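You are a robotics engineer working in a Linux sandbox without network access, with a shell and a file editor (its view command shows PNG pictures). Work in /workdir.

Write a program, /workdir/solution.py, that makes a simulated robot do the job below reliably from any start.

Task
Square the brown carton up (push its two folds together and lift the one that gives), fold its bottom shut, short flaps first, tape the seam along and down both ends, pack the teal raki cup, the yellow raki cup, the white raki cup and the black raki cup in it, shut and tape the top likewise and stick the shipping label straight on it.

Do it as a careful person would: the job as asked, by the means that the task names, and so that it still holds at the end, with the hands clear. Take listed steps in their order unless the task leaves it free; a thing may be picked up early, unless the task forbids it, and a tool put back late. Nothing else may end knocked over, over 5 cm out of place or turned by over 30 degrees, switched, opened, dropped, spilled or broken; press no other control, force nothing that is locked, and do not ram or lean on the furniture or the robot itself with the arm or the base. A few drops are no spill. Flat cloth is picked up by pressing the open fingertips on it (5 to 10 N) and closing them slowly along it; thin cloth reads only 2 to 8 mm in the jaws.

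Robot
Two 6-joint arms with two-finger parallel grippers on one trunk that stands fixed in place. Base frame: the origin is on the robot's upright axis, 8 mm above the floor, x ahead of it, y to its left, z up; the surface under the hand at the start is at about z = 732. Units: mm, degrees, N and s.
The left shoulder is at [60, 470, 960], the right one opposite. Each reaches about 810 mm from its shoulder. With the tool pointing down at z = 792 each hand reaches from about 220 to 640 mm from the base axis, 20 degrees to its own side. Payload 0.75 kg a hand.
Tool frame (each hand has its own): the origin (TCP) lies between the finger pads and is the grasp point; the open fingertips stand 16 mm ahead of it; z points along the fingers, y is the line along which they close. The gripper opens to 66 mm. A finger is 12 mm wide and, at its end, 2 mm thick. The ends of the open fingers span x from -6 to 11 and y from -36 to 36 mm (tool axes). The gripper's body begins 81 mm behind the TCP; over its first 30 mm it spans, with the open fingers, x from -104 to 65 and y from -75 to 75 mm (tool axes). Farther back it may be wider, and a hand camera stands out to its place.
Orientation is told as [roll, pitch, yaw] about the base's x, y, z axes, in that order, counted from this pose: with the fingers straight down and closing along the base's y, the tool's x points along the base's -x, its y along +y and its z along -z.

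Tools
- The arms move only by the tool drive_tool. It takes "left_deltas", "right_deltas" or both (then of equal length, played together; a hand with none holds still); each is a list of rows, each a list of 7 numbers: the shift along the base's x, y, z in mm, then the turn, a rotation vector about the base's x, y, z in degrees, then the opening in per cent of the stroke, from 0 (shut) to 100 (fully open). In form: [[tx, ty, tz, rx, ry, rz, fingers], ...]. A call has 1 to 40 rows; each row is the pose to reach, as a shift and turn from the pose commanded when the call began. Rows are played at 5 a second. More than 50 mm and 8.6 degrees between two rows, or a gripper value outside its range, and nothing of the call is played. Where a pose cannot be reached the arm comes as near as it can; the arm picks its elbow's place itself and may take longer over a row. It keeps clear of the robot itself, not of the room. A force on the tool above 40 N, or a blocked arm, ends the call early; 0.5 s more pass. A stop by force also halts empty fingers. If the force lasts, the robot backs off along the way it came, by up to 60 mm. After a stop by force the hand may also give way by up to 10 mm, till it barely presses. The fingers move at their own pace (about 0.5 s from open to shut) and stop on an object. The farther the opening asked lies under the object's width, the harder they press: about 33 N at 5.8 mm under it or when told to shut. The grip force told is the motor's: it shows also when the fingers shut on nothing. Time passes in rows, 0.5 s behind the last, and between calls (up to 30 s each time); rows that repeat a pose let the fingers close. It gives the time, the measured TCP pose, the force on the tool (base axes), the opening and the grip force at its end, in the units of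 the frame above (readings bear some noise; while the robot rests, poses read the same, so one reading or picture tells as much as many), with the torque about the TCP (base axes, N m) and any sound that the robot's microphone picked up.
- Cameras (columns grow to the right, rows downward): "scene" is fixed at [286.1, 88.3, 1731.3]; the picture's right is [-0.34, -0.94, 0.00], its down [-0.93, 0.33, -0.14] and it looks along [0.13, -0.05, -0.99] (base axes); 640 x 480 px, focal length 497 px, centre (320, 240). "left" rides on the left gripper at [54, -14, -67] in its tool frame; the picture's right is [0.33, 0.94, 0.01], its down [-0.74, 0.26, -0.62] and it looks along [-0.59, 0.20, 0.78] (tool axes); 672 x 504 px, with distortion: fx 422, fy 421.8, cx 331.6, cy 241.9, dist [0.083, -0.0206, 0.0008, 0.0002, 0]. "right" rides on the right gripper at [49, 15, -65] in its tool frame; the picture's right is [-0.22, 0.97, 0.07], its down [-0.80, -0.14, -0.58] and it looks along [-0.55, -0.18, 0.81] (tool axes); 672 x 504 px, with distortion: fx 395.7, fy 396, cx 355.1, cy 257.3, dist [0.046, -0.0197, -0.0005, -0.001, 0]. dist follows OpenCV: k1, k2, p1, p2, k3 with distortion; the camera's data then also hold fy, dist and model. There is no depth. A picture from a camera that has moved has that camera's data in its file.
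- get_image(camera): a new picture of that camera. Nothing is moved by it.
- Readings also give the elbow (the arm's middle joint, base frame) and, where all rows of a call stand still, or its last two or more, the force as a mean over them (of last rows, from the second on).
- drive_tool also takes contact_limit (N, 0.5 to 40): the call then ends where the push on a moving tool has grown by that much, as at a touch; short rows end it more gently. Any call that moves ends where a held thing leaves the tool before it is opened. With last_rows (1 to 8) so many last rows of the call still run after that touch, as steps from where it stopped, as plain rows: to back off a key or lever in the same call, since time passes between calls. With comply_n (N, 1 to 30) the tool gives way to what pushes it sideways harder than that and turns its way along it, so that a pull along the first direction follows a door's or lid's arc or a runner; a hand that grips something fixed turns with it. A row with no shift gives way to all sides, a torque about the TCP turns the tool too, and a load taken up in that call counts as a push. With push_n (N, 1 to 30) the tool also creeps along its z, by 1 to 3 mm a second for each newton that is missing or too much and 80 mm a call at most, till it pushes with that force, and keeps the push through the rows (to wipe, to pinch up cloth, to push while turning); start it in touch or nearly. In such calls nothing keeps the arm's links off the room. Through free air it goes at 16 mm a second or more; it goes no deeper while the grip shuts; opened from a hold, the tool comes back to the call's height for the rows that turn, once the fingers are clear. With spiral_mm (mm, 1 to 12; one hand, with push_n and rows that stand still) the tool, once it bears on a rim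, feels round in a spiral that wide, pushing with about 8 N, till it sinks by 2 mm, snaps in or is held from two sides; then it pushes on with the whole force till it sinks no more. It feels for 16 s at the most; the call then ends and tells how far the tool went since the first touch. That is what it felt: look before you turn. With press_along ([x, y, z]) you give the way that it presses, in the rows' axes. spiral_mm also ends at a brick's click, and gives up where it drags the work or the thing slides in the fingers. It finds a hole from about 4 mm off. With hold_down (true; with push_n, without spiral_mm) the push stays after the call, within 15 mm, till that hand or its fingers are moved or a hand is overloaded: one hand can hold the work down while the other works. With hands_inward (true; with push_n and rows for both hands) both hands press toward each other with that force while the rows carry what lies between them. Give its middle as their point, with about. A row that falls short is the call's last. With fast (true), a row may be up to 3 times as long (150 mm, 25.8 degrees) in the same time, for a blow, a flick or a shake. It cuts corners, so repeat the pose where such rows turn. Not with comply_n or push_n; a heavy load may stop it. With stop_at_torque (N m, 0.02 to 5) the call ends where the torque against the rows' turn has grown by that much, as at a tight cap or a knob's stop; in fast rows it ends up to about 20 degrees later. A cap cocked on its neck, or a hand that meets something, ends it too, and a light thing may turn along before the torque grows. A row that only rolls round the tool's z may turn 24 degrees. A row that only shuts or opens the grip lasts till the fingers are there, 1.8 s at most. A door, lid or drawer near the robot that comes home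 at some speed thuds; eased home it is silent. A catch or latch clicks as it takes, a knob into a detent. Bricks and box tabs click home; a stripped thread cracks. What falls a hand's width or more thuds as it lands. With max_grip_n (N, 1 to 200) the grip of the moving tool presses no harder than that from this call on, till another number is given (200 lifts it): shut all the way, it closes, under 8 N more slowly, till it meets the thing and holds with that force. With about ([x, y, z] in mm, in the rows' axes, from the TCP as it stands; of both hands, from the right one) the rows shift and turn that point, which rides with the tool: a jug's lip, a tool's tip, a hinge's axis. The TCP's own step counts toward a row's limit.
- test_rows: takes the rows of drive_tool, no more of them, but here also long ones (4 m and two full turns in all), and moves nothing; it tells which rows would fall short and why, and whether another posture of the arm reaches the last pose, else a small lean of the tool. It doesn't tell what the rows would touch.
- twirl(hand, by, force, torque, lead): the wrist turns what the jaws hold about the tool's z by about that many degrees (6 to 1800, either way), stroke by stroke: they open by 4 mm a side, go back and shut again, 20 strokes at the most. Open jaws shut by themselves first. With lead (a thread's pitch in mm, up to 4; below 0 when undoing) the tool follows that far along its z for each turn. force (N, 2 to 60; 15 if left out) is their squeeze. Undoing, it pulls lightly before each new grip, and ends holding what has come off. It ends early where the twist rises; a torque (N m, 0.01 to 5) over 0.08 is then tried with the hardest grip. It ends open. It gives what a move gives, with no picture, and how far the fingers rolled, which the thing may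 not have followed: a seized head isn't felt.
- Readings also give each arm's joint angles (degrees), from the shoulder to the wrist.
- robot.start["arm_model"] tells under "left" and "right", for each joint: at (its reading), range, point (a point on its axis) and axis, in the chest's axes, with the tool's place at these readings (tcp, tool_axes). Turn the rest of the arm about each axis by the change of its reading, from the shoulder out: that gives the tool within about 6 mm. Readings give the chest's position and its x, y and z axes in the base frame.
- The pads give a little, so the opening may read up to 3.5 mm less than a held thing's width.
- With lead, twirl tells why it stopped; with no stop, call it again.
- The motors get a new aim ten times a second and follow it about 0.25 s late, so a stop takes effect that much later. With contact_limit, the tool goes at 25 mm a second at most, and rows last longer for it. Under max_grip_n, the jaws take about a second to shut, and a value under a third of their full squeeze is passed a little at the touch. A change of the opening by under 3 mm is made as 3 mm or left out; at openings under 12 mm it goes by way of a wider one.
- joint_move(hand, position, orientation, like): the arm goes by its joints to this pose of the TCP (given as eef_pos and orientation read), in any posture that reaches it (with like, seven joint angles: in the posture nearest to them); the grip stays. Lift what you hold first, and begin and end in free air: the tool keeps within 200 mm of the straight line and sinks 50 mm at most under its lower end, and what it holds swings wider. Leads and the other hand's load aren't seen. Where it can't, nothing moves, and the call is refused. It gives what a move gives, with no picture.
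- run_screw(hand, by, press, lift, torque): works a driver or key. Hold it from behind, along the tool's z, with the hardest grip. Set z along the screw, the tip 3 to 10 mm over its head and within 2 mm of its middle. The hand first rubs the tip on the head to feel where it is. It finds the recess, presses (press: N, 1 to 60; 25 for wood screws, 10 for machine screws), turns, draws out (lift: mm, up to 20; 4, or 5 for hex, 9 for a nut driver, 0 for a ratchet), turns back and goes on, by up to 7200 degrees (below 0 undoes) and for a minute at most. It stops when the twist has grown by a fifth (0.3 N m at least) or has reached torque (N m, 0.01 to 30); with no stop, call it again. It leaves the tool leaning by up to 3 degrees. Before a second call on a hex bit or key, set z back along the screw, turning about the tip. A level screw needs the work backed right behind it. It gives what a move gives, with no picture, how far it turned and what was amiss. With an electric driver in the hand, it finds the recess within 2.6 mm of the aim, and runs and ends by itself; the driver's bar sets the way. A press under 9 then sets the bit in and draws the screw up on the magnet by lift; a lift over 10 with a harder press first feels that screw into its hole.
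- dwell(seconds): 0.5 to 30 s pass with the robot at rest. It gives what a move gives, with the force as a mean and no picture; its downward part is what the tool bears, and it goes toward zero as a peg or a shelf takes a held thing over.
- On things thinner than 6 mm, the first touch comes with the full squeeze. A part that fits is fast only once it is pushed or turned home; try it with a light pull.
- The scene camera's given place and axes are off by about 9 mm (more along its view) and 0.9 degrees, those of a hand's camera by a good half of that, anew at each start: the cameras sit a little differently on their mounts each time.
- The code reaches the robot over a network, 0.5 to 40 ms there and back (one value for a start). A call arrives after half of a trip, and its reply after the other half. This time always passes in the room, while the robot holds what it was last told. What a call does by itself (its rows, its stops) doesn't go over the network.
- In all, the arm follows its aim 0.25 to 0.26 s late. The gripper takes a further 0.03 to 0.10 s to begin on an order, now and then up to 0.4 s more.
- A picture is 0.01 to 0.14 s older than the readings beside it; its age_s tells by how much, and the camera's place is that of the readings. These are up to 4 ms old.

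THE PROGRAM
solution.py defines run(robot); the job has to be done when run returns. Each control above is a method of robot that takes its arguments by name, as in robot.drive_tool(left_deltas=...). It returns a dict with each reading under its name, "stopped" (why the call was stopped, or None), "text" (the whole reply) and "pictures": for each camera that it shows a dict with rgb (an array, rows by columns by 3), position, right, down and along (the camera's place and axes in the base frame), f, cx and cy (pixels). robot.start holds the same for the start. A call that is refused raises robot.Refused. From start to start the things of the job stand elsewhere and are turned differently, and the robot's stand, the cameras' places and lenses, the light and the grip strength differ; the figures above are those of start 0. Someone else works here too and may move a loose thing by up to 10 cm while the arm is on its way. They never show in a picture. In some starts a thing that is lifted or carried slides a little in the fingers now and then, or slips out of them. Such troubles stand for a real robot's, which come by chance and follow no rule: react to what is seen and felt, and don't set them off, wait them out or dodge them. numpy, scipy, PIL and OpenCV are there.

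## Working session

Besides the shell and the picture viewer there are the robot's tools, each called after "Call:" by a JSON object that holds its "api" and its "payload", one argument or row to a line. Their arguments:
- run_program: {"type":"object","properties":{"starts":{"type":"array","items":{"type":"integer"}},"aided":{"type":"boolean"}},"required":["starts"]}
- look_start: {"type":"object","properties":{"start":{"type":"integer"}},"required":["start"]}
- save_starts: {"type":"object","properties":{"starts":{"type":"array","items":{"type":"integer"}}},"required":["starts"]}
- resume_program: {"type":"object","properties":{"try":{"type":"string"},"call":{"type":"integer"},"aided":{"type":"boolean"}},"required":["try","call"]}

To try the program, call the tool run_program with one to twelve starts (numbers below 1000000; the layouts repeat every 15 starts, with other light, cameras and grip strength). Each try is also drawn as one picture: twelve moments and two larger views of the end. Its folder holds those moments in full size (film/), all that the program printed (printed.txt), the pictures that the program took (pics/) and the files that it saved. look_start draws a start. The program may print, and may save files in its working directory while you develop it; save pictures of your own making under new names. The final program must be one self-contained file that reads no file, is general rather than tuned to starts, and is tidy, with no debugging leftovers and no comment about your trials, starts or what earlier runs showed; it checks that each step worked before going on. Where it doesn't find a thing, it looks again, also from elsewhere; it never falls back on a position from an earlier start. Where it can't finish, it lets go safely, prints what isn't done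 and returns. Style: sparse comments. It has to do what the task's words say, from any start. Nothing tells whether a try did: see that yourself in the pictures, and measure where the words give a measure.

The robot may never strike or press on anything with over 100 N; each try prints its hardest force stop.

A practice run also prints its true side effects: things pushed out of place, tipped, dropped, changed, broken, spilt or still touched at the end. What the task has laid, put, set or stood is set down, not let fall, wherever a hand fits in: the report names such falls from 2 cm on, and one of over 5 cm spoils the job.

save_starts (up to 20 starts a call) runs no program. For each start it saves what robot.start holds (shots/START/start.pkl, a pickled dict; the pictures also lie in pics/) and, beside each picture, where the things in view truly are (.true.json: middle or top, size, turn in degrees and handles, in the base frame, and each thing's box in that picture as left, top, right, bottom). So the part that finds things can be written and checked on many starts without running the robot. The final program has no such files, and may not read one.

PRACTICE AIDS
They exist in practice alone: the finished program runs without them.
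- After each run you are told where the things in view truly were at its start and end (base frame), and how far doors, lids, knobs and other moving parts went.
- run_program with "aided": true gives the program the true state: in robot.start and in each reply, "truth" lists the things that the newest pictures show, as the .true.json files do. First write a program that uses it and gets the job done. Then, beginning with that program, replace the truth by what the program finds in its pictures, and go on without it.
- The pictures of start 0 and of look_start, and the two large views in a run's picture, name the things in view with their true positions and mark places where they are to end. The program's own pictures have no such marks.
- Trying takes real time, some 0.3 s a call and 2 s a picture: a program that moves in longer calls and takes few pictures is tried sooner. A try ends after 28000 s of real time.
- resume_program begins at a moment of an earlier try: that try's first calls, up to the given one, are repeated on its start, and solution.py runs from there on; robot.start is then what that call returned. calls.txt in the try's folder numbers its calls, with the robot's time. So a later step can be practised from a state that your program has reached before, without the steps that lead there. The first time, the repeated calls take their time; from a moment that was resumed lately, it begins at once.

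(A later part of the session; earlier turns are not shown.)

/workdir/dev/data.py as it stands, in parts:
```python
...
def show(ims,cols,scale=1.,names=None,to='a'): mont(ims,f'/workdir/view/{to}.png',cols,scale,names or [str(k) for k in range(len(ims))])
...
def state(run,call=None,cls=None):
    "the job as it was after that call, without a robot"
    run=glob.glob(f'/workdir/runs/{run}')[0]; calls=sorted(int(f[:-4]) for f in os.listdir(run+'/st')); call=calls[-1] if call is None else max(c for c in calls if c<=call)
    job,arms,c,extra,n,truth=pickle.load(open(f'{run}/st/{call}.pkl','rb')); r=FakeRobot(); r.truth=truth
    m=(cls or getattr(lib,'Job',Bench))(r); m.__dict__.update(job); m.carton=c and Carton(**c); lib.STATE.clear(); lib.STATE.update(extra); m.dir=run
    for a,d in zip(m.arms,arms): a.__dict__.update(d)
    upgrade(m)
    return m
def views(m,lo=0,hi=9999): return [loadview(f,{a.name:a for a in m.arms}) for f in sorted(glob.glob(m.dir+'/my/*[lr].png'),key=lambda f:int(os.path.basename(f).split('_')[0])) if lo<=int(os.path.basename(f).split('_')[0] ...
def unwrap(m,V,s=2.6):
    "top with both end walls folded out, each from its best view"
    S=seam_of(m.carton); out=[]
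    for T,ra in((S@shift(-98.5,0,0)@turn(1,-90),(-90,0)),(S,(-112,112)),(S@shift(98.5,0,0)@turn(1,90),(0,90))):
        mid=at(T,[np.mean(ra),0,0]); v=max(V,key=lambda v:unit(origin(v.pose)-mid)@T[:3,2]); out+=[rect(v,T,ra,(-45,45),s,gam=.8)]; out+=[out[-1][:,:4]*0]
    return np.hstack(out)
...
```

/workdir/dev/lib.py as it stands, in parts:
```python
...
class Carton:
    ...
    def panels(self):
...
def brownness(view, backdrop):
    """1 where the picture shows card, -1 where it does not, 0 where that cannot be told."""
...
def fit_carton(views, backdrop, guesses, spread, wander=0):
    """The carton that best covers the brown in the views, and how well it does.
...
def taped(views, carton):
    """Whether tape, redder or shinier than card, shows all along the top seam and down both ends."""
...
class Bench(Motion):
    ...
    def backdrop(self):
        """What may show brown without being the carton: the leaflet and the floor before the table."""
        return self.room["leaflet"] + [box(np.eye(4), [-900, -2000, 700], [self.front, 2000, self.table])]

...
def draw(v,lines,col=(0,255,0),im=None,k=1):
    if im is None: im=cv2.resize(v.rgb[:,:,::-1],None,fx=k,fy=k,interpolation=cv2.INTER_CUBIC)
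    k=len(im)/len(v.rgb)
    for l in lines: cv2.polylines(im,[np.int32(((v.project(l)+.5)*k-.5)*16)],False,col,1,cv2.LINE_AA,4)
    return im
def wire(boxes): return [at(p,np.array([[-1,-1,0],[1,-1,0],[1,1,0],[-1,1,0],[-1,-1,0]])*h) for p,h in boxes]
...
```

View /workdir/view/a.png

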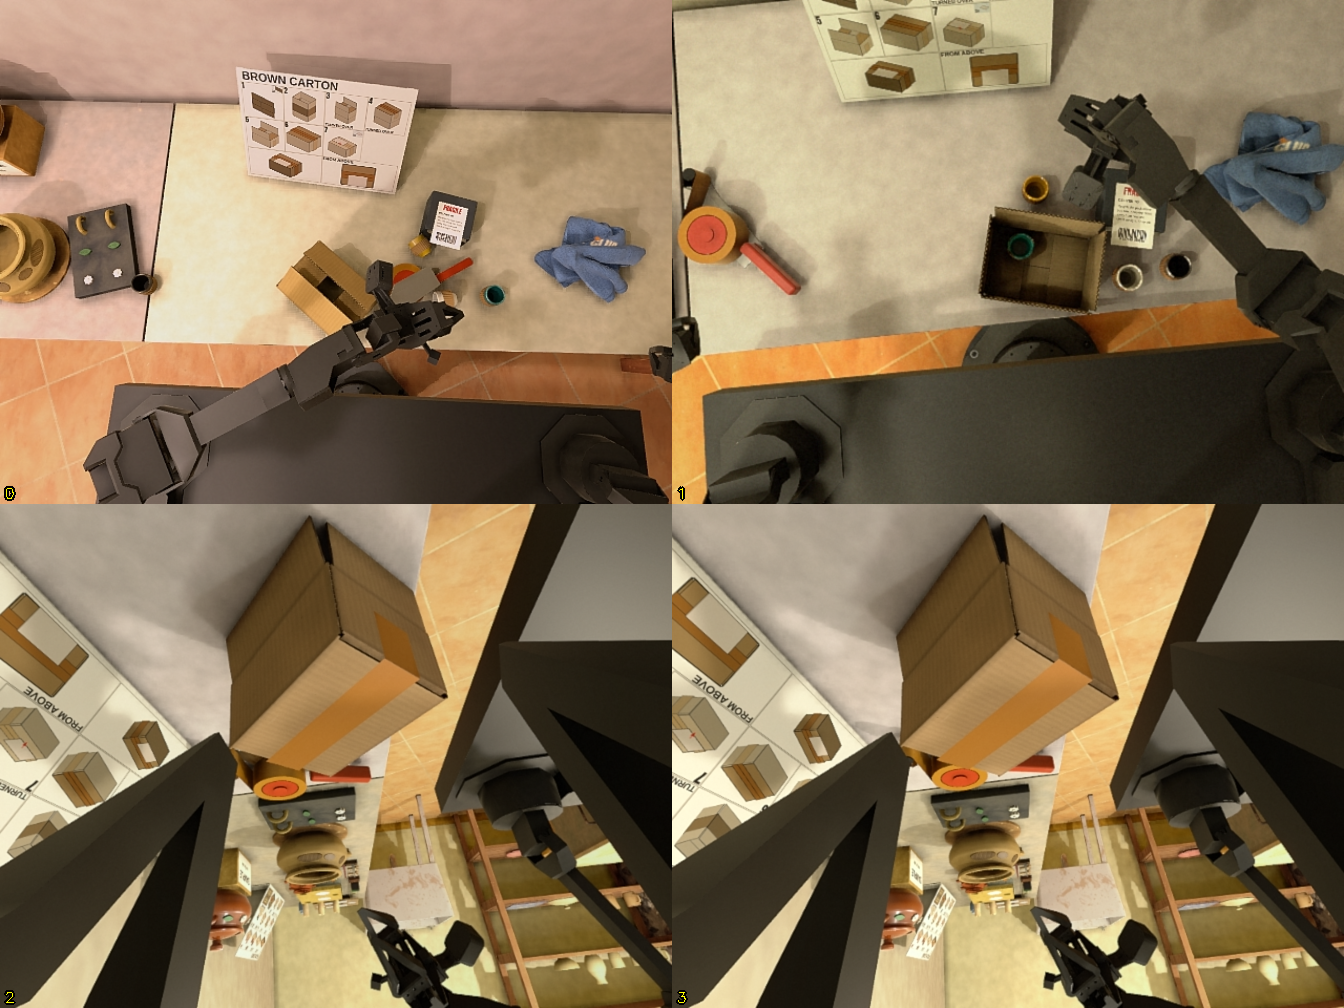

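```bash
cd /workdir
./p <<'E'
m=state('118_start119',577); V=views(m,560,578)[-4:]
m.carton,fit=fit_carton(V,m.backdrop(),m.guesses,(15,15,0,6,5)); print(fit,[a.white for a in m.arms])
ims=[draw(v,wire(m.carton.panels())) for v in V]
m2=state('118_start119',374); W=views(m2,360,375)[-4:]
ims+= [np.uint8(np.dstack([127+120*brownness(v,m.backdrop())]*3)) for v in W[1::2]]+[v.rgb[:,:,::-1].copy() for v in W[1::2]]+[cv2.resize(unwrap(m,V),(672,504))]
show(ims,3,.75)
E
cat dev/sim.py dev/tfall.py | cut -c1-240
```

```text
0.9224551752255998 [array([255., 255., 255.]), array([206., 191., 160.])]
# offline: whole job with a robot that follows exactly, stubbed vision and optional random mishaps
from data import *
import traceback,random
class Ideal(FakeRobot):
    fresh={}; n=0; p=0; last={'clock':0}; loud=False
    class Refused(Exception): pass
    def box(s): return np.eye(4),0
    def log(s,*a):
        if a[0] in('RETRY','FAILED') or s.loud: print('  ',s.n,*a)
    def pic(s,*a): pass
    def dump(s): pass
    def __getattr__(s,n):
        def call(**k):
            s.n+=1; return dict(stopped='mishap' if n=='drive_tool' and random.random()<s.p else None,text='')
        return call
class Dry(Job):
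    def take(m,r): m.heard='rip snap'; return r
    def play(m,paths,**k):
        for a,p in paths.items():
            a.q=p[-1][0]; a.width=p[-1][1] or (a.width if a.held else 4)
        Job.play(m,paths,**k)
    def grasp(m,a,what,lo,hi,f=200): m.open(a,0); a.width=(lo+hi)/2
    def see_label(m): m.look(m.left,origin(seam_of(m.carton)),280*Z); return seam_of(m.carton)@shift(0,-26,0)
    def picture(m,a): return None
    def find(m,name,*a): return m.things[name],.5
    def crack(m,base,h):
        m.move(m.left.to(left_fold(base)),m.right.to(right_fold(base,2))); return 0
    def choose(m,a,options,o,ig=(),rolls=(0,180)):
        try: k,q=Job.choose(m,a,options,o,ig,rolls)
        except Failed: print('  NO',a.name,{k:why(m,a,p,o,ig,rolls) for k,p in list(options.items())[:8]}); raise
        w=why(m,a,options[k],o,ig,rolls)
        if int(w[:3])<m.tight: print('  tight',a.name,'/'.join(f.name for f in traceback.extract_stack()[-5:-2]),k,w)
        return k,q
    tight=4
def stub():
    lib.cuplog=lib.rep=lib.lablog=lib.rollerlog=lib.off=lib.coff=lambda *a:0
    lib.fit_carton=lambda v,b,g,*a:(g[0],.95); lib.agreement=lambda *a:.9; lib.taped=lambda *a:True
    lib.find_pinch=lambda *a:(np.zeros(3),1)
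    lib.find_grip=lambda *a:(gun_grip(40,0,35),1.7)
def why(m,a,p,o=24,ig=(),rolls=(0,180)):
    p=np.reshape(p,(-1,4,4)); e,q0=m.rate(a,p,o,ig,rolls)
    if e>12: return '%3d     '%e
    if a.fk(q0)[:3,0]@p[0][:3,0]<0: p=p@turn(2,180)
    q=a.ik(p,np.sign(q0[4])); sh=a.shape(q,o); g={n:(gap_to(b,sh[0])-sh[1]).min(-1) for n,b in m.room.items() if n not in ig}; n=min(g,key=lambda n:g[n].min())
    mg=np.minimum(q-LIMITS[:,0],LIMITS[:,1]-q)
    return '%3d%-5s'%(max(e,-99),n[:3]+str(g[n].argmin()) if g[n].min()<e+3 else 'j%d@%d'%(mg.min(0).argmin(),mg.min(1).argmin()) if mg.min()<e+3 else 'sg%d'%np.abs(q[:,4]).argmin())
def dry(run,call=None):
    m=state(run,call,Dry); m.robot=Ideal(); stub(); return m
def dry_layout(s):
    stub(); lf,T,bare=pickle.load(open(f'/workdir/dev/ck/d{s}.pkl','rb')); m=Dry(Ideal()); m.table=truez(T); m.put_table(m.table,lf,300); m.put_carton(true_carton(T).but(shear=FLAT,folds=[0]*4))
    for a in m.arms: a.goal=a.q=REST; a.anchored=True
    for n in('gun','label')+CUPS: m.put(n,true_pose(T,n))
    m.gun_home=m.things['gun']
    m.bare=ndimage.binary_closing(bare|(gap_to(m.obstacles(("table","leaflet","trunk","label")),MAP+(m.table+5)*Z)<25),iterations=4); return m
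def shake(m,seed):
    "another stand height, calibration, and noisy outcomes"
    r=np.random.default_rng(seed); C=pickle.load(open('/workdir/dev/ck/offsets.pkl','rb'))
    for k,a in enumerate(m.arms): a.offsets,a.base_error,a.mount=C[r.integers(len(C))][k]
    D=shift(*r.normal(0,3,2),r.uniform(729,749)-m.table); m.table+=D[2,3]
    for n in('table','leaflet'): m.room[n]=[(D@p,h) for p,h in m.room[n]]
    for n in list(m.things): m.put(n,D@m.things[n])
    m.gun_home=m.things['gun']; m.put_carton(m.carton.but(pose=D@m.carton.pose)); last=[None]
    def fit(v,b,g,*a):
        c=g[0]
        if last[0] is None or distance(last[0],c.pose)>1:
            o=shift(origin(c.pose)); k=1 if c.shear>FLAT else .4; c=c.but(pose=o@place(*r.normal(1,4*k,2),0,r.normal(0,1.8*k))@inv(o)@c.pose)
        last[0]=c.pose; return c,.95
    lib.fit_carton=fit; g=[gun_grip(45,0,33),gun_grip(48,0,47)][r.integers(2)]; lib.find_grip=lambda *a:(g,1.7)
if __name__=='__main__':
    for s in eval(sys.argv[1]):
        t=time.time(); random.seed(s); m=dry_layout(s%15); m.robot.p=float(sys.argv[2]) if len(sys.argv)>2 else 0
        if s>=15: shake(m,s); m.tight=0
        if m.robot.p: lib.retried=lambda m,e: 'mishap' in str(e) or retried(m,e); m.tight=0
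        try: whole(m.robot,m,'square')
        except Exception: print(traceback.format_exc()[-420:])
        print('layout',s,s%15,m.robot.n,'calls',round(time.time()-t),'s',flush=True)
from sim import *
rng=np.random.default_rng(int(sys.argv[1])); bad=0
for k in range(int(sys.argv[2])):
    m=dry('093_start32',789); m.tight=-9; m.berths={'teal':vec(-34,30,0),'yellow':vec(34,30,0)}; m.lost[:]=[]
    for n in CUPS: m.room.pop(n,0)
    for a in m.arms: a.hold(None)
    m.rest()
    while 1:
        x,y,yaw=(628,-101,38) if k==0 else rng.uniform([260,-400,0],[640,200,360])
        if m.spare(vec(x,y,m.table+25)[None],(),())[0]>30 or k==0: break
    m.put('white',tumbled(x,y,m.table,yaw,90)); n0=m.robot.n; t=time.time()
    try: m.pack('white'); print('ok',m.robot.n-n0,round(time.time()-t),end='; ')
    except Failed as e: print('\nFAIL',np.round([x,y,yaw]),{n:round(gap_to(b,vec(x,y,m.table+25))[()]) for n,b in m.room.items() if n in('carton','label','leaflet','trunk')})
```

View /workdir/view/a.png

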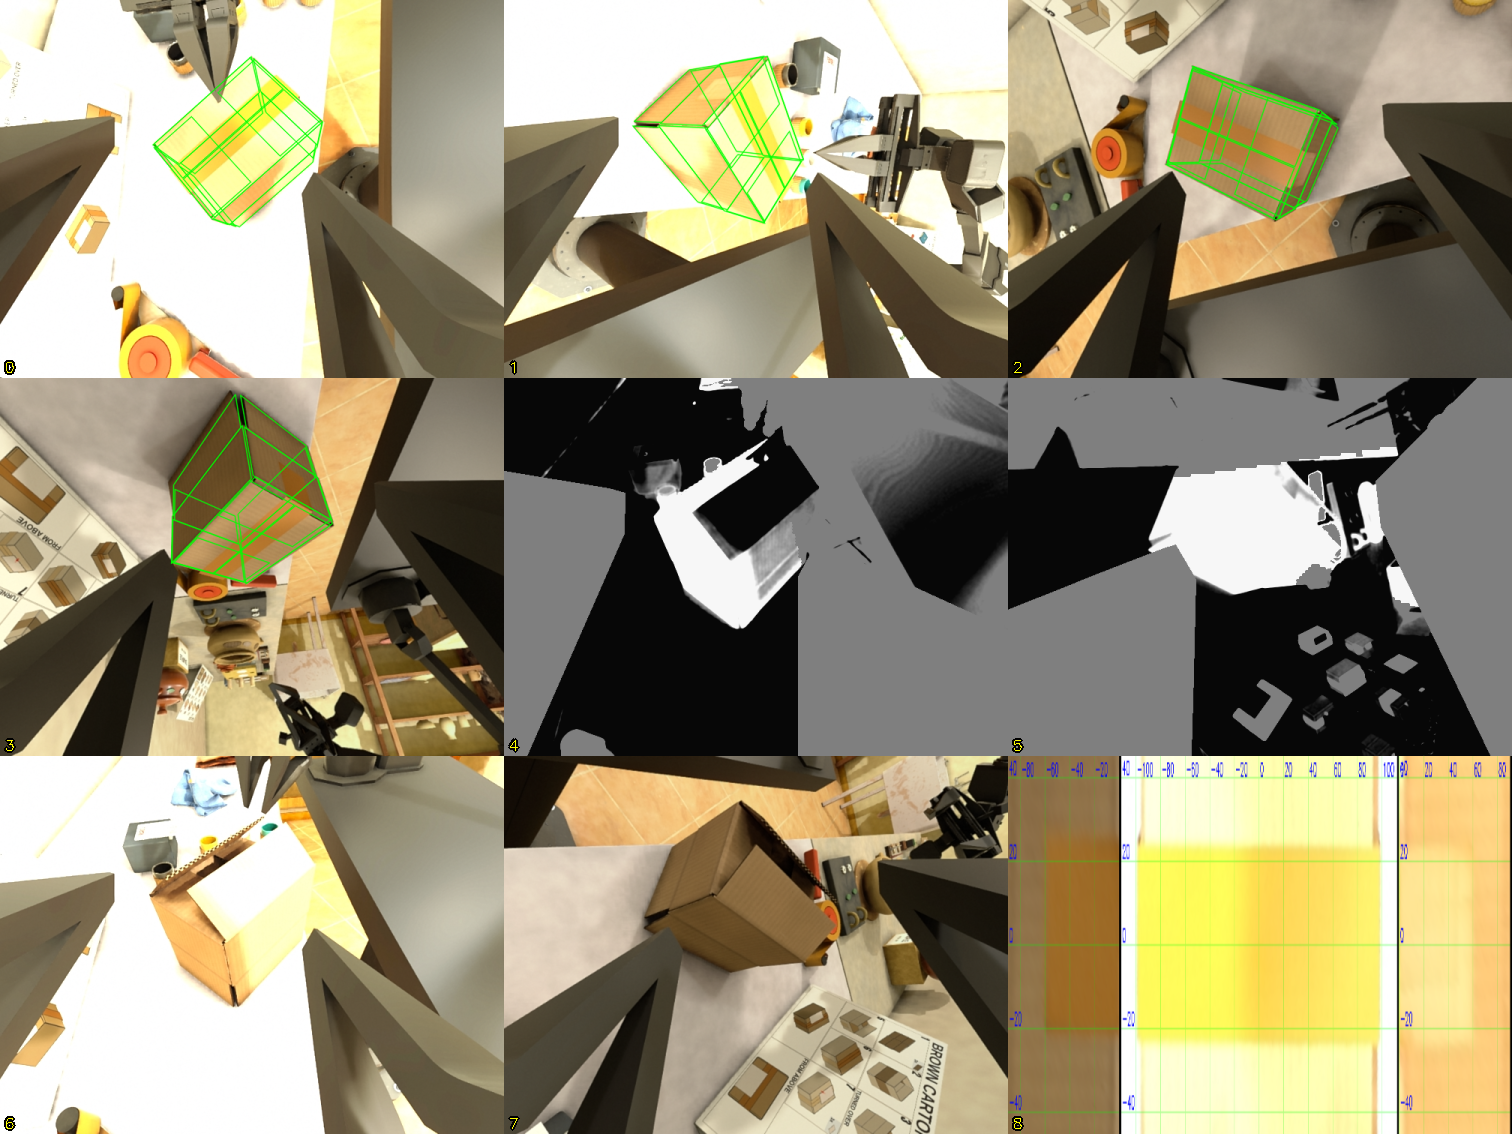

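```bash
cd /workdir && wc -l src/*.py && cat src/50_things.py
```

```text
   151 src/10_geometry.py
   151 src/20_arm.py
   241 src/25_motion.py
    60 src/30_camera.py
    88 src/35_calibration.py
    57 src/40_carton.py
    98 src/45_vision.py
   257 src/50_things.py
   125 src/60_holds.py
   214 src/70_bench.py
   784 src/80_job.py
    24 src/90_run.py
  2250 total
# ------------------------------------------------------------------ things

LEAFLET_SLOPE = 54.0
SLOTS = [stroke((x, end * 50, 12), (x, end * 110, 12)) for x in (42, 48) for end in (-1, 1)]

CUP_HEIGHT, CUP_RADIUS = 50.0, 24.0
CUP_BOXES = [([-21, -21, 0], [21, 21, 52])]
CUP_OUTLINE = [ring(0, 0, CUP_HEIGHT - 1, 21.7), ring(0, 0, CUP_HEIGHT - 1, 18)]
# Its edges: height, radius, the way that they face along the axis.
CUP_RINGS = ((0, 15.5, -1), (13.5, 24, -1), (38, 24.5, 0), (50, 22.7, 1))

# The gun's x runs along its handle, its y toward the side of the roll.
GUN_LIES = 29.0
GUN_MIDDLE, ROLLER = vec(114, 15, -2), vec(234, -33, 0)
GUN_OUTLINE = [ring(130, 26, 24.5, 54), ring(130, 26, 24.5, 38), ring(234, -33, 25, 12), rectangle(-61, -11, 66, 11, 12)]
GUN_IN_HAND = [ring(130, 26, 24.5, 54)[13:24], ring(130, 26, -22.5, 54)[17:24], stroke((71, -6, 13), (71, 6, 13)),
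               stroke((55, 20, -25), (55, 40, -25))]
GUN_PLATE = [stroke(*vec([56, 160, 238, 231, 191, 56, 56], [40, 39, -31, -41, -31, -14, 40], -29))]
GUN_BOXES = [([-61, -12, -16], [70, 12, 16]), ([66, -28, -29], [184, 80, 29]), ([180, -45, -29], [246, 10, 29])]

LABEL_LIES = 75.0
LABEL_OUTLINE = [rectangle(-57, -38, 57, 38, 0)]
LABEL_MARGIN = rectangle(-53, -35, 53, 35, 0)
FEEDER_BOXES = [([-35, -60, -75], [86, 60, 1]), ([-57, -38, -3], [57, 38, 1])]


def level(z, middle=(450, 80), half=(270, 600), cell=2.0):
    return grid(*[m + np.arange(-h, h + 1, cell) for m, h in zip(middle, half)], [z])[:, :, 0]


def find_leaflet(spots):
    """The frame in the middle of the leaflet's foot, its x pointing away from the robot."""
    spots = spots[(spots[:, 2] > 790) & (spots[:, 0] > 560)]
    yaws = np.arange(-40, 40, 0.5)
    feet = at(turn(2, -yaws), spots)
    feet[..., 0] -= (feet[..., 2] - 700) * cos(LEAFLET_SLOPE) / sin(LEAFLET_SLOPE)
    on = np.abs(feet[..., 0] - np.median(feet[..., 0], 1)[:, None]) < 3
    k = on.sum(1).argmax()
    x, y, _ = feet[k, on[k]].T
    return turn(2, yaws[k]) @ shift(x.mean(), np.percentile(y, [1, 99]).mean(), 700)


def bare_table(views, points):
    """Where most views show the table's own colour."""
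    votes = -0.3
    for view in views:
        r, g, b = np.moveaxis(cv2.blur(view.tones, (3, 3)), 2, 0)
        grey = (r < 1.27 * b) & (b < 1.25 * r) & (g > 0.42)
        steep = unit(origin(view.pose) - points)[..., 2] ** 2
        votes += steep * view.sample(points, np.float32(1.5 * grey - 0.5) * view.clear)
    return votes > 0


def brownness(view, backdrop):
    """1 where the picture shows card, -1 where it does not, 0 where that cannot be told."""
    r, g, b = np.moveaxis(cv2.blur(view.tones, (3, 3)), 2, 0)
    weight = np.clip((r - 1.27 * b) / 0.08, -1, 1)
    pixels = grid(np.arange(2, len(r), 4), np.arange(2, len(r.T), 4))[..., ::-1]
    far = at(view.pose, 3000 * view.bearings(pixels)).reshape(pixels.shape[:2] + (3,))
    doubtful = cv2.resize(np.uint8(hidden(backdrop, far, origin(view.pose))), r.shape[::-1]) > 0
    doubtful |= (r > 1.6 * g + 0.1) | (g > 2.1 * b + 0.15)
    return np.where(doubtful, np.minimum(weight, 0), weight) * view.clear


def agreement(views, backdrop, carton):
    """How well the carton covers the brown in the views (up to 1)."""
    weights = [brownness(view, backdrop) for view in views]
    brown, known = [np.maximum(w, 0) for w in weights], [np.abs(w) for w in weights]
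    panels, around = [corners([(pose[None], half + more) for pose, half in carton.panels()]) for more in (0, 12)]
    inside = cover(views, brown, panels)[0]
    return inside / (cover(views, brown, around)[0] + cover(views, known, panels)[0] - inside + 500)


def fit_carton(views, backdrop, guesses, spread, wander=0):
    """The carton that best covers the brown in the views, and how well it does.

    The spread is that of x, y, z, heading and shear. With wander it is also sought that far off.
    """
    weights = [brownness(view, backdrop) for view in views]
    small = [cv2.resize(weight, None, fx=0.25, fy=0.25, interpolation=cv2.INTER_AREA) for weight in weights]

    def varied(carton, values):
        loose = carton.shear > FLAT and not carton.sealed and carton.folds[BACK] < 30
        shear = np.maximum(carton.shear + loose * values[..., 4], FLAT)
        risen = shift(0, 0, WIDTH / 2 * (sin(shear) - sin(carton.shear)) * carton.pose[2, 1])
        pose = shift(origin(carton.pose) + values[..., :3]) @ turn(2, values[..., 3]) @ shift(-origin(carton.pose))
        return carton.but(pose=risen @ pose @ carton.pose, shear=shear)

    def covered(carton, values, maps):
        return cover(views, maps, corners(varied(carton, values).panels()))

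    def improved(carton, maps, share, rounds):
        def score(values):
            return covered(carton, values, maps) - 40 * ((values / np.maximum(spread, 1)) ** 2).sum(1)
        return varied(carton, climb(score, np.zeros(5), share * vec(*spread), rounds))

    if wander:
        steps = np.arange(-wander, wander + 1, 30)
        tries = grid(steps, steps, [0], np.arange(-90, 90, 22.5), [0]).reshape(-1, 5)
        guesses = [varied(guess, tries[covered(guess, tries, small).argmax()]) for guess in guesses]
    guesses = [improved(improved(guess, small, 1, 12), small, 0.6, 12) for guess in guesses]
    still = np.zeros((1, 5))
    carton = improved(max(guesses, key=lambda guess: covered(guess, still, small)), weights, 0.25, 16)
    return carton, agreement(views, backdrop, carton)


def find_flat_carton(views, backdrop, z, z_spread):
    guess = Carton.lying(place(430, 210, z, -90), FLAT)
    carton, fit = fit_carton(views, backdrop, [guess], (12, 12, z_spread, 8, 0), 240)
    middle = carton.pose @ turn(0, -90)
    bases = middle @ turn(2, vec(0, 180)) @ turn(0, 90) @ inv(Carton.lying(np.eye(4), FLAT).pose)
    return bases[contrast(views, SLOTS, bases).argmax()], fit


def sharpened(views, outline, pose, spread=(1.5, 1.5, 0, 1.5)):
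    values = climb(lambda v: contrast(views, outline, pose @ place(*v.T)), np.zeros(4), vec(*spread), 10)
    return pose @ place(*values)


def colour_at(views, points):
    seen = np.vstack([view.sample(points[None], view.tones)[view.sample(points[None], view.clear) > 0]
                      for view in views])
    return np.median(seen, 0) + 0.01 if len(seen) else np.full(3, np.nan)


def taped(views, carton):
    """Whether tape, redder or shinier than card, shows all along the top seam and down both ends."""
    seam = seam_of(carton)
    faces = [(seam @ shift((LENGTH / 2 + CARD) * end, 0, 0) @ turn(1, 90 * end), end * vec(10, 20, 30)) for end in (-1, 1)]
    for face, places in faces + [(seam, range(-85, 86, 17))]:
        view = max(views, key=lambda view: unit(origin(view.pose) - origin(face)) @ face[:3, 2])
        for s in places:
            r, g, _ = np.divide(*[colour_at([view], at(face, grid(s + np.r_[-3:4], y, [0]).reshape(-1, 3)))
                                  for y in (np.r_[-14:15], np.r_[-50:-34, 34:50])])
            STATE.setdefault('red', []).append(round(100 * r ** 1.5 / g) if r > 0 else 0)  # DEV
            if r ** 1.5 < 1.05 * g:
                return False
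    return True


def find_gun(views, points):
    pose, fit = best_place(views, GUN_OUTLINE, points + (GUN_LIES + 22) * Z, np.arange(-180, 180, 2.0))
    return sharpened(views, GUN_OUTLINE, pose @ shift(0, 0, -22), (1.5, 1.5, 0, 0.7)), fit


def gun_grip(x, z, pitch):
    """A hand on the gun's handle, in the gun's frame."""
    return shift(x, 0, z) @ turn(1, 90 + pitch) @ turn(2, 180)


def find_grip(own, others, hand):
    """How the gun has slid and swung in the hand, from that hand's view and others of its plate."""
    def score(values):
        poses = hand @ inv(shift(0, values[:, 3], 0) @ gun_grip(*values.T[:3]))
        return contrast([own], GUN_IN_HAND, poses) + 2 * contrast(others, GUN_PLATE, poses, 2)

    for view in (own, *others):
        view.unmask()
    tries = grid(np.arange(20, 61, 1.5), np.arange(-9, 10, 1.5), np.arange(22, 66, 1.0), [-3, 0]).reshape(-1, 4)
    scores = np.concatenate([score(part) for part in np.array_split(tries, 30)])
    best = climb(score, tries[scores.argmax()], vec(1, 1, 1, 1))
    return shift(0, best[3], 0) @ gun_grip(*best[:3]), score(best[None])[0]


def find_label(views, points):
    pose, fit = best_place(views, LABEL_OUTLINE, points, np.arange(-90, 90, 3.0))
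    return sharpened(views, LABEL_OUTLINE, pose), fit


def label_pinch(s, aside, h, pitch, askew):
    """A hand on the label's end, in the label's frame."""
    return pointing(vec(s, aside, h), 0, pitch, 90) @ shift(TIP) @ turn(1, askew) @ shift(-TIP)


def find_pinch(view, hand):
    """How far the label has slid along and aside and turned in the hand, and how well it shows."""
    def poses(values):
        s, aside, askew, droop = values.T
        return hand @ inv(label_pinch(s - 43, aside, 0, -droop, askew))

    def score(values, reach):
        margin = at(poses(values), LABEL_MARGIN)
        return contrast([view], LABEL_OUTLINE, poses(values), reach) - view.sample(margin, brown).mean(-1)

    view.unmask()
    brown = np.float32(view.tones[..., 0] > 1.3 * view.tones[..., 2])
    tries = grid(np.arange(-12, 7, 3), np.arange(-12, 13, 3), np.arange(-40, 41, 2), [16]).reshape(-1, 4)
    best = climb(lambda values: score(values, 1.2), tries[score(tries, 3).argmax()], vec(1.5, 1.5, 1.5, 3))
    return best[:3], score(best[None], 1.2)[0]


def cup_name(colour):
    r, g, b = colour
    if g > 1.35 * r + 0.03:
        return "teal"
    if r > 1.7 * b + 0.08:
        return "yellow"
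    return "white" if g > 0.45 else "black"


def find_cup(views, points, name, taken):
    """The foot of the upright cup of that colour, outside the boxes that are taken, and how well it shows."""
    fit, _ = search(views, CUP_OUTLINE, points + (CUP_HEIGHT - 1) * Z, [0])
    fit[gap_to(taken, points + 25 * Z) < 10] = 0
    peaks = np.argwhere((fit == ndimage.maximum_filter(fit, 21)) & (fit > 0.15))
    for k in sorted(map(tuple, peaks), key=lambda k: -fit[k])[:6]:
        foot = sharpened(views, CUP_OUTLINE, shift(points[k]), (1, 1, 0, 0))
        if cup_name(colour_at(views, at(foot, ring(0, 0, CUP_HEIGHT, 19.8)))) == name:
            return foot, fit[k]
    return None, 0


def cup_likeness(views, poses, reach):
    """How sharply the views show a cup's edges, and its brown sleeve between them, at each of the poses."""
    z, radius, end = np.repeat(CUP_RINGS, 24, 0).T
    out = vec(cos(15 * np.arange(len(z))), sin(15 * np.arange(len(z))), 0)
    points, tangents = at(poses, radius[:, None] * out + z[:, None] * Z), along(poses, np.cross(Z, out))
    sleeve = at(poses, 24 * out + (17 + 0.35 * z[:, None]) * Z)
    total, count = 0, 20
    for view in views:
        eye = unit(origin(view.pose) - points)
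        side, face = (along(poses, out) * eye).sum(-1) > 0, end * (poses[:, None, :3, 2] * eye).sum(-1) > 0.5
        seen = (side | face) * view.sample(points, view.clear)
        shades = cv2.GaussianBlur(np.log(view.tones + 0.08), (0, 0), 0.7 * reach)
        a, b = [view.sample(points + step * unit(np.cross(tangents, eye)), shades) for step in (-reach, reach)]
        not_brown = view.sample(sleeve, np.float32(view.tones[..., 0] < 1.5 * view.tones[..., 2]))
        total, count = total + (seen * (np.tanh(1.5 * norm(a - b)) - 0.5 * side * not_brown)).sum(-1), count + seen.sum(-1)
    return total / count


def tumbled(x, y, z, yaw, tilt):
    """A cup over a point of the table, its mouth tilted from up toward the yaw."""
    return place(x, y, z + CUP_RADIUS, yaw) @ turn(1, tilt) @ shift(0, 0, -CUP_HEIGHT / 2)


def tilt_of(cup):
    return 90 - 90 * round(cup[2, 2])


def find_fallen_cup(views, points):
    """The pose of a cup that lies or stands, either way up, at one of the points, and how well it shows."""
    turns = [(yaw, 90) for yaw in range(0, 360, 12)] + [(0, 0), (0, 180)]
    tries = [np.c_[points, np.tile(angles, (len(points), 1))] for angles in turns]
    fits = [cup_likeness(views, tumbled(*values.T), 2.5) for values in tries]
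    best = np.array([climb(lambda v: cup_likeness(views, tumbled(*v.T), 1.2), tries[k][fits[k].argmax()], vec(2, 2, 0.5, 4, 1), 10)
                     for k in np.argsort(np.max(fits, 1))[-6:]])
    fits = cup_likeness(views, tumbled(*best.T), 1.2)
    STATE['fits'] = np.c_[best, 100 * fits]  # DEV
    x, y, _, yaw, tilt = best[fits.argmax()]
    return tumbled(x, y, points[0, 2], yaw, 90 * round(tilt / 90)), fits.max()


def brown_spot(views, backdrop, points, allowed):
    """The allowed point of a grid that the views agree most to be brown, and how much they do."""
    seen = [view.sample(points, brownness(view, backdrop)) for view in views]
    brown = allowed * ndimage.gaussian_filter(np.sum(seen, 0) / (np.abs(seen).sum(0) + 0.5), 2)
    return points[np.unravel_index(brown.argmax(), brown.shape)], brown.max()
```

```bash
cd /workdir && cat src/30_camera.py src/45_vision.py
```

```text
# ----------------------------------------------------------------- cameras

FINGER = np.linspace([[-6, -1, 17.5], [9, -1, 17.5], [9, 3.5, 17.5], [-6, 3.5, 17.5]],
                     [[-33, -1, -55], [36, -1, -55], [36, 33, -55], [-33, 33, -55]], 8).reshape(-1, 3)


class View:
    """A hand camera's picture with its lens and its pose (x right, y down, z along)."""

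    def __init__(self, picture, arm, other):
        self.rgb = picture["rgb"]
        self.focal = vec(picture["f"], picture.get("fy", picture["f"]))
        self.centre = vec(picture["cx"], picture["cy"])
        self.lens = np.array(picture.get("dist", np.zeros(5)), float)
        self.arm, self.q, self.width = arm, arm.q, arm.width
        self.mount = inv(arm.links(arm.q)[3]) @ camera_place(picture)
        self.balls = [*zip(*other.shape(other.q, other.width)), *zip(at(arm.pose, arm.held_shape[:, :3]), arm.held_shape[:, 3])]
        self.develop()

    def develop(self):
        """Works out the pose, the colours relative to white and where the robot is not in the way."""
        self.pose = self.arm.camera(self.q, self.mount)
        self.tones = np.float32(self.rgb / self.arm.white)
        self.clear = np.ones(self.rgb.shape[:2], np.uint8)
        for side in (1, -1):
            self.mask(at(self.arm.fk(self.q), (FINGER + Y * self.width / 2) * [1, side, 1]))
        for middle, radius in self.balls:
            local = at(inv(self.pose), middle)
            if local[2] > 1.5 * radius:
                self.mask(at(self.pose @ frame(local, local, X), ring(0, 0, 0, 1.2 * radius)))

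    def mask(self, points):
        cv2.fillConvexPoly(self.clear, cv2.convexHull(np.int32(self.project(points))), 0)

    def unmask(self):
        self.balls = []
        self.develop()

    def pixels(self, local):
        depth = np.maximum(local[..., 2], 1e-3)
        x, y = np.clip(local[..., 0] / depth, -9, 9), np.clip(local[..., 1] / depth, -9, 9)
        k1, k2, p1, p2, _ = self.lens
        r2 = np.minimum(x * x + y * y, 2)
        k = 1 + k1 * r2 + k2 * r2 * r2
        bent = np.stack([x * k + 2 * p1 * x * y + p2 * (r2 + 2 * x * x),
                         y * k + 2 * p2 * x * y + p1 * (r2 + 2 * y * y)], -1)
        return bent * self.focal + self.centre

    def project(self, points):
        return self.pixels(at(inv(self.pose), points))

    def bearings(self, pixels):
        K = np.array([[self.focal[0], 0, self.centre[0]], [0, self.focal[1], self.centre[1]], [0, 0, 1]])
        flat = cv2.undistortPoints(np.array(pixels, float).reshape(-1, 1, 2), K, self.lens).reshape(-1, 2)
        return unit(np.c_[flat, np.ones(len(flat))])

    def sample(self, points, image):
        """An image's values at a grid of points in the room."""
        where = self.project(points).astype(np.float32)
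        return cv2.remap(image, where[..., 0], where[..., 1], cv2.INTER_LINEAR)
# ------------------------------------------------------------------ vision

CORNERS = grid([-1, 1], [-1, 1], [-1, 1]).reshape(-1, 3)


def corners(boxes):
    return [at(pose, CORNERS * half) for pose, half in boxes]


def ring(x, y, z, radius):
    angles = np.arange(0, 361, 10)
    return vec(x + radius * cos(angles), y + radius * sin(angles), z)


def stroke(*points):
    return np.vstack([np.linspace(a, b, int(norm(np.subtract(b, a)) / 4) + 2) for a, b in zip(points, points[1:])])


def rectangle(x0, y0, x1, y1, z):
    return stroke((x0, y0, z), (x1, y0, z), (x1, y1, z), (x0, y1, z), (x0, y0, z))


def edges(outline):
    """The middles and directions of the short pieces that make up a list of lines."""
    a, b = np.vstack([line[:-1] for line in outline]), np.vstack([line[1:] for line in outline])
    long = norm(b - a) > 0.1
    return (a + b)[long] / 2, unit(b - a)[long]


def climb(score, start, spread, rounds=16, count=50):
    """The values near start that score best; score rates many rows of values at once."""
    random = np.random.default_rng(0)
    best, scatter = np.zeros(len(start)), np.eye(len(start))
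    for _ in range(rounds):
        tries = random.multivariate_normal(best, scatter, count)
        good = tries[np.argsort(score(start + tries * spread))[-count // 5:]]
        scatter = 0.5 * scatter + 0.5 * (good - best).T @ (good - best) / len(good)
        best = good.mean(0)
    return start + best * spread


def edge_map(views, points):
    """Edges that the views agree on in a level grid of points, as complex numbers of twice their angle."""
    total, count = 0, 0.7
    for view in views:
        seen = ndimage.binary_erosion(view.sample(points, view.clear) > 0, iterations=2)
        picture = view.sample(points, cv2.GaussianBlur(np.sqrt(view.tones), (0, 0), 1))
        slope = (cv2.Sobel(picture, -1, 0, 1) + 1j * cv2.Sobel(picture, -1, 1, 0)) ** 2
        slope = slope.mean(-1)
        total, count = total + seen * slope / (np.abs(slope) + 0.04), count + seen
    return total / count


def search(views, outline, points, yaws):
    """How well the outline fits at each of a level grid of points, and at which of the yaws."""
    found = edge_map(views, points)
    cell = points[1, 0, 0] - points[0, 0, 0]
    middles, directions = edges(outline)
    reach = int(norm(middles[:, :2]).max() / cell) + 3
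    best, best_yaw = -1, 0
    for yaw in yaws:
        where, d = np.round(at(turn(2, yaw), middles) / cell).astype(int) + reach, along(turn(2, yaw), directions)
        stamp = np.zeros((2 * reach + 1,) * 2, complex)
        np.add.at(stamp, (where[:, 0], where[:, 1]), (d[:, 1] + 1j * d[:, 0]) ** 2 / len(d))
        fit = ndimage.gaussian_filter(fftconvolve(found, stamp[::-1, ::-1], "same").real, 0.6)
        best, best_yaw = np.maximum(best, fit), np.where(fit > best, yaw, best_yaw)
    return best, best_yaw


def best_place(views, outline, points, yaws):
    fit, yaw = search(views, outline, points, yaws)
    k = np.unravel_index(fit.argmax(), fit.shape)
    return place(*points[k], yaw[k]), fit[k]


def contrast(views, outline, poses, reach=0.8):
    """How sharply the pictures change across a level outline at each of the poses."""
    middles, directions = edges(outline)
    sides = [at(poses, middles + side * np.cross(directions, Z)) for side in (-reach, reach)]
    total = 0
    for view in views:
        inner, outer = [np.sqrt(view.sample(side, view.tones)) for side in sides]
        total += (np.tanh(3 * norm(inner - outer)) * view.sample(sides[0], view.clear)).mean(-1)
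    return total / len(views)


def cover(views, weights, solids):
    """The sum of each view's weights under the outline of convex solids, for many tries of them at once."""
    total = np.zeros(len(solids[0]))
    for view, weight in zip(views, weights):
        scale = len(weight) / len(view.rgb)
        drawn = [np.int32(((view.project(solid) + 0.5) * scale - 0.5) * 16) for solid in solids]
        for k in range(len(total)):
            mask = np.zeros(weight.shape, np.uint8)
            for solid in drawn:
                cv2.fillConvexPoly(mask, cv2.convexHull(solid[k]), 1, shift=4)
            total[k] += cv2.mean(weight, mask)[0] * cv2.countNonZero(mask) / scale ** 2
    return total
```

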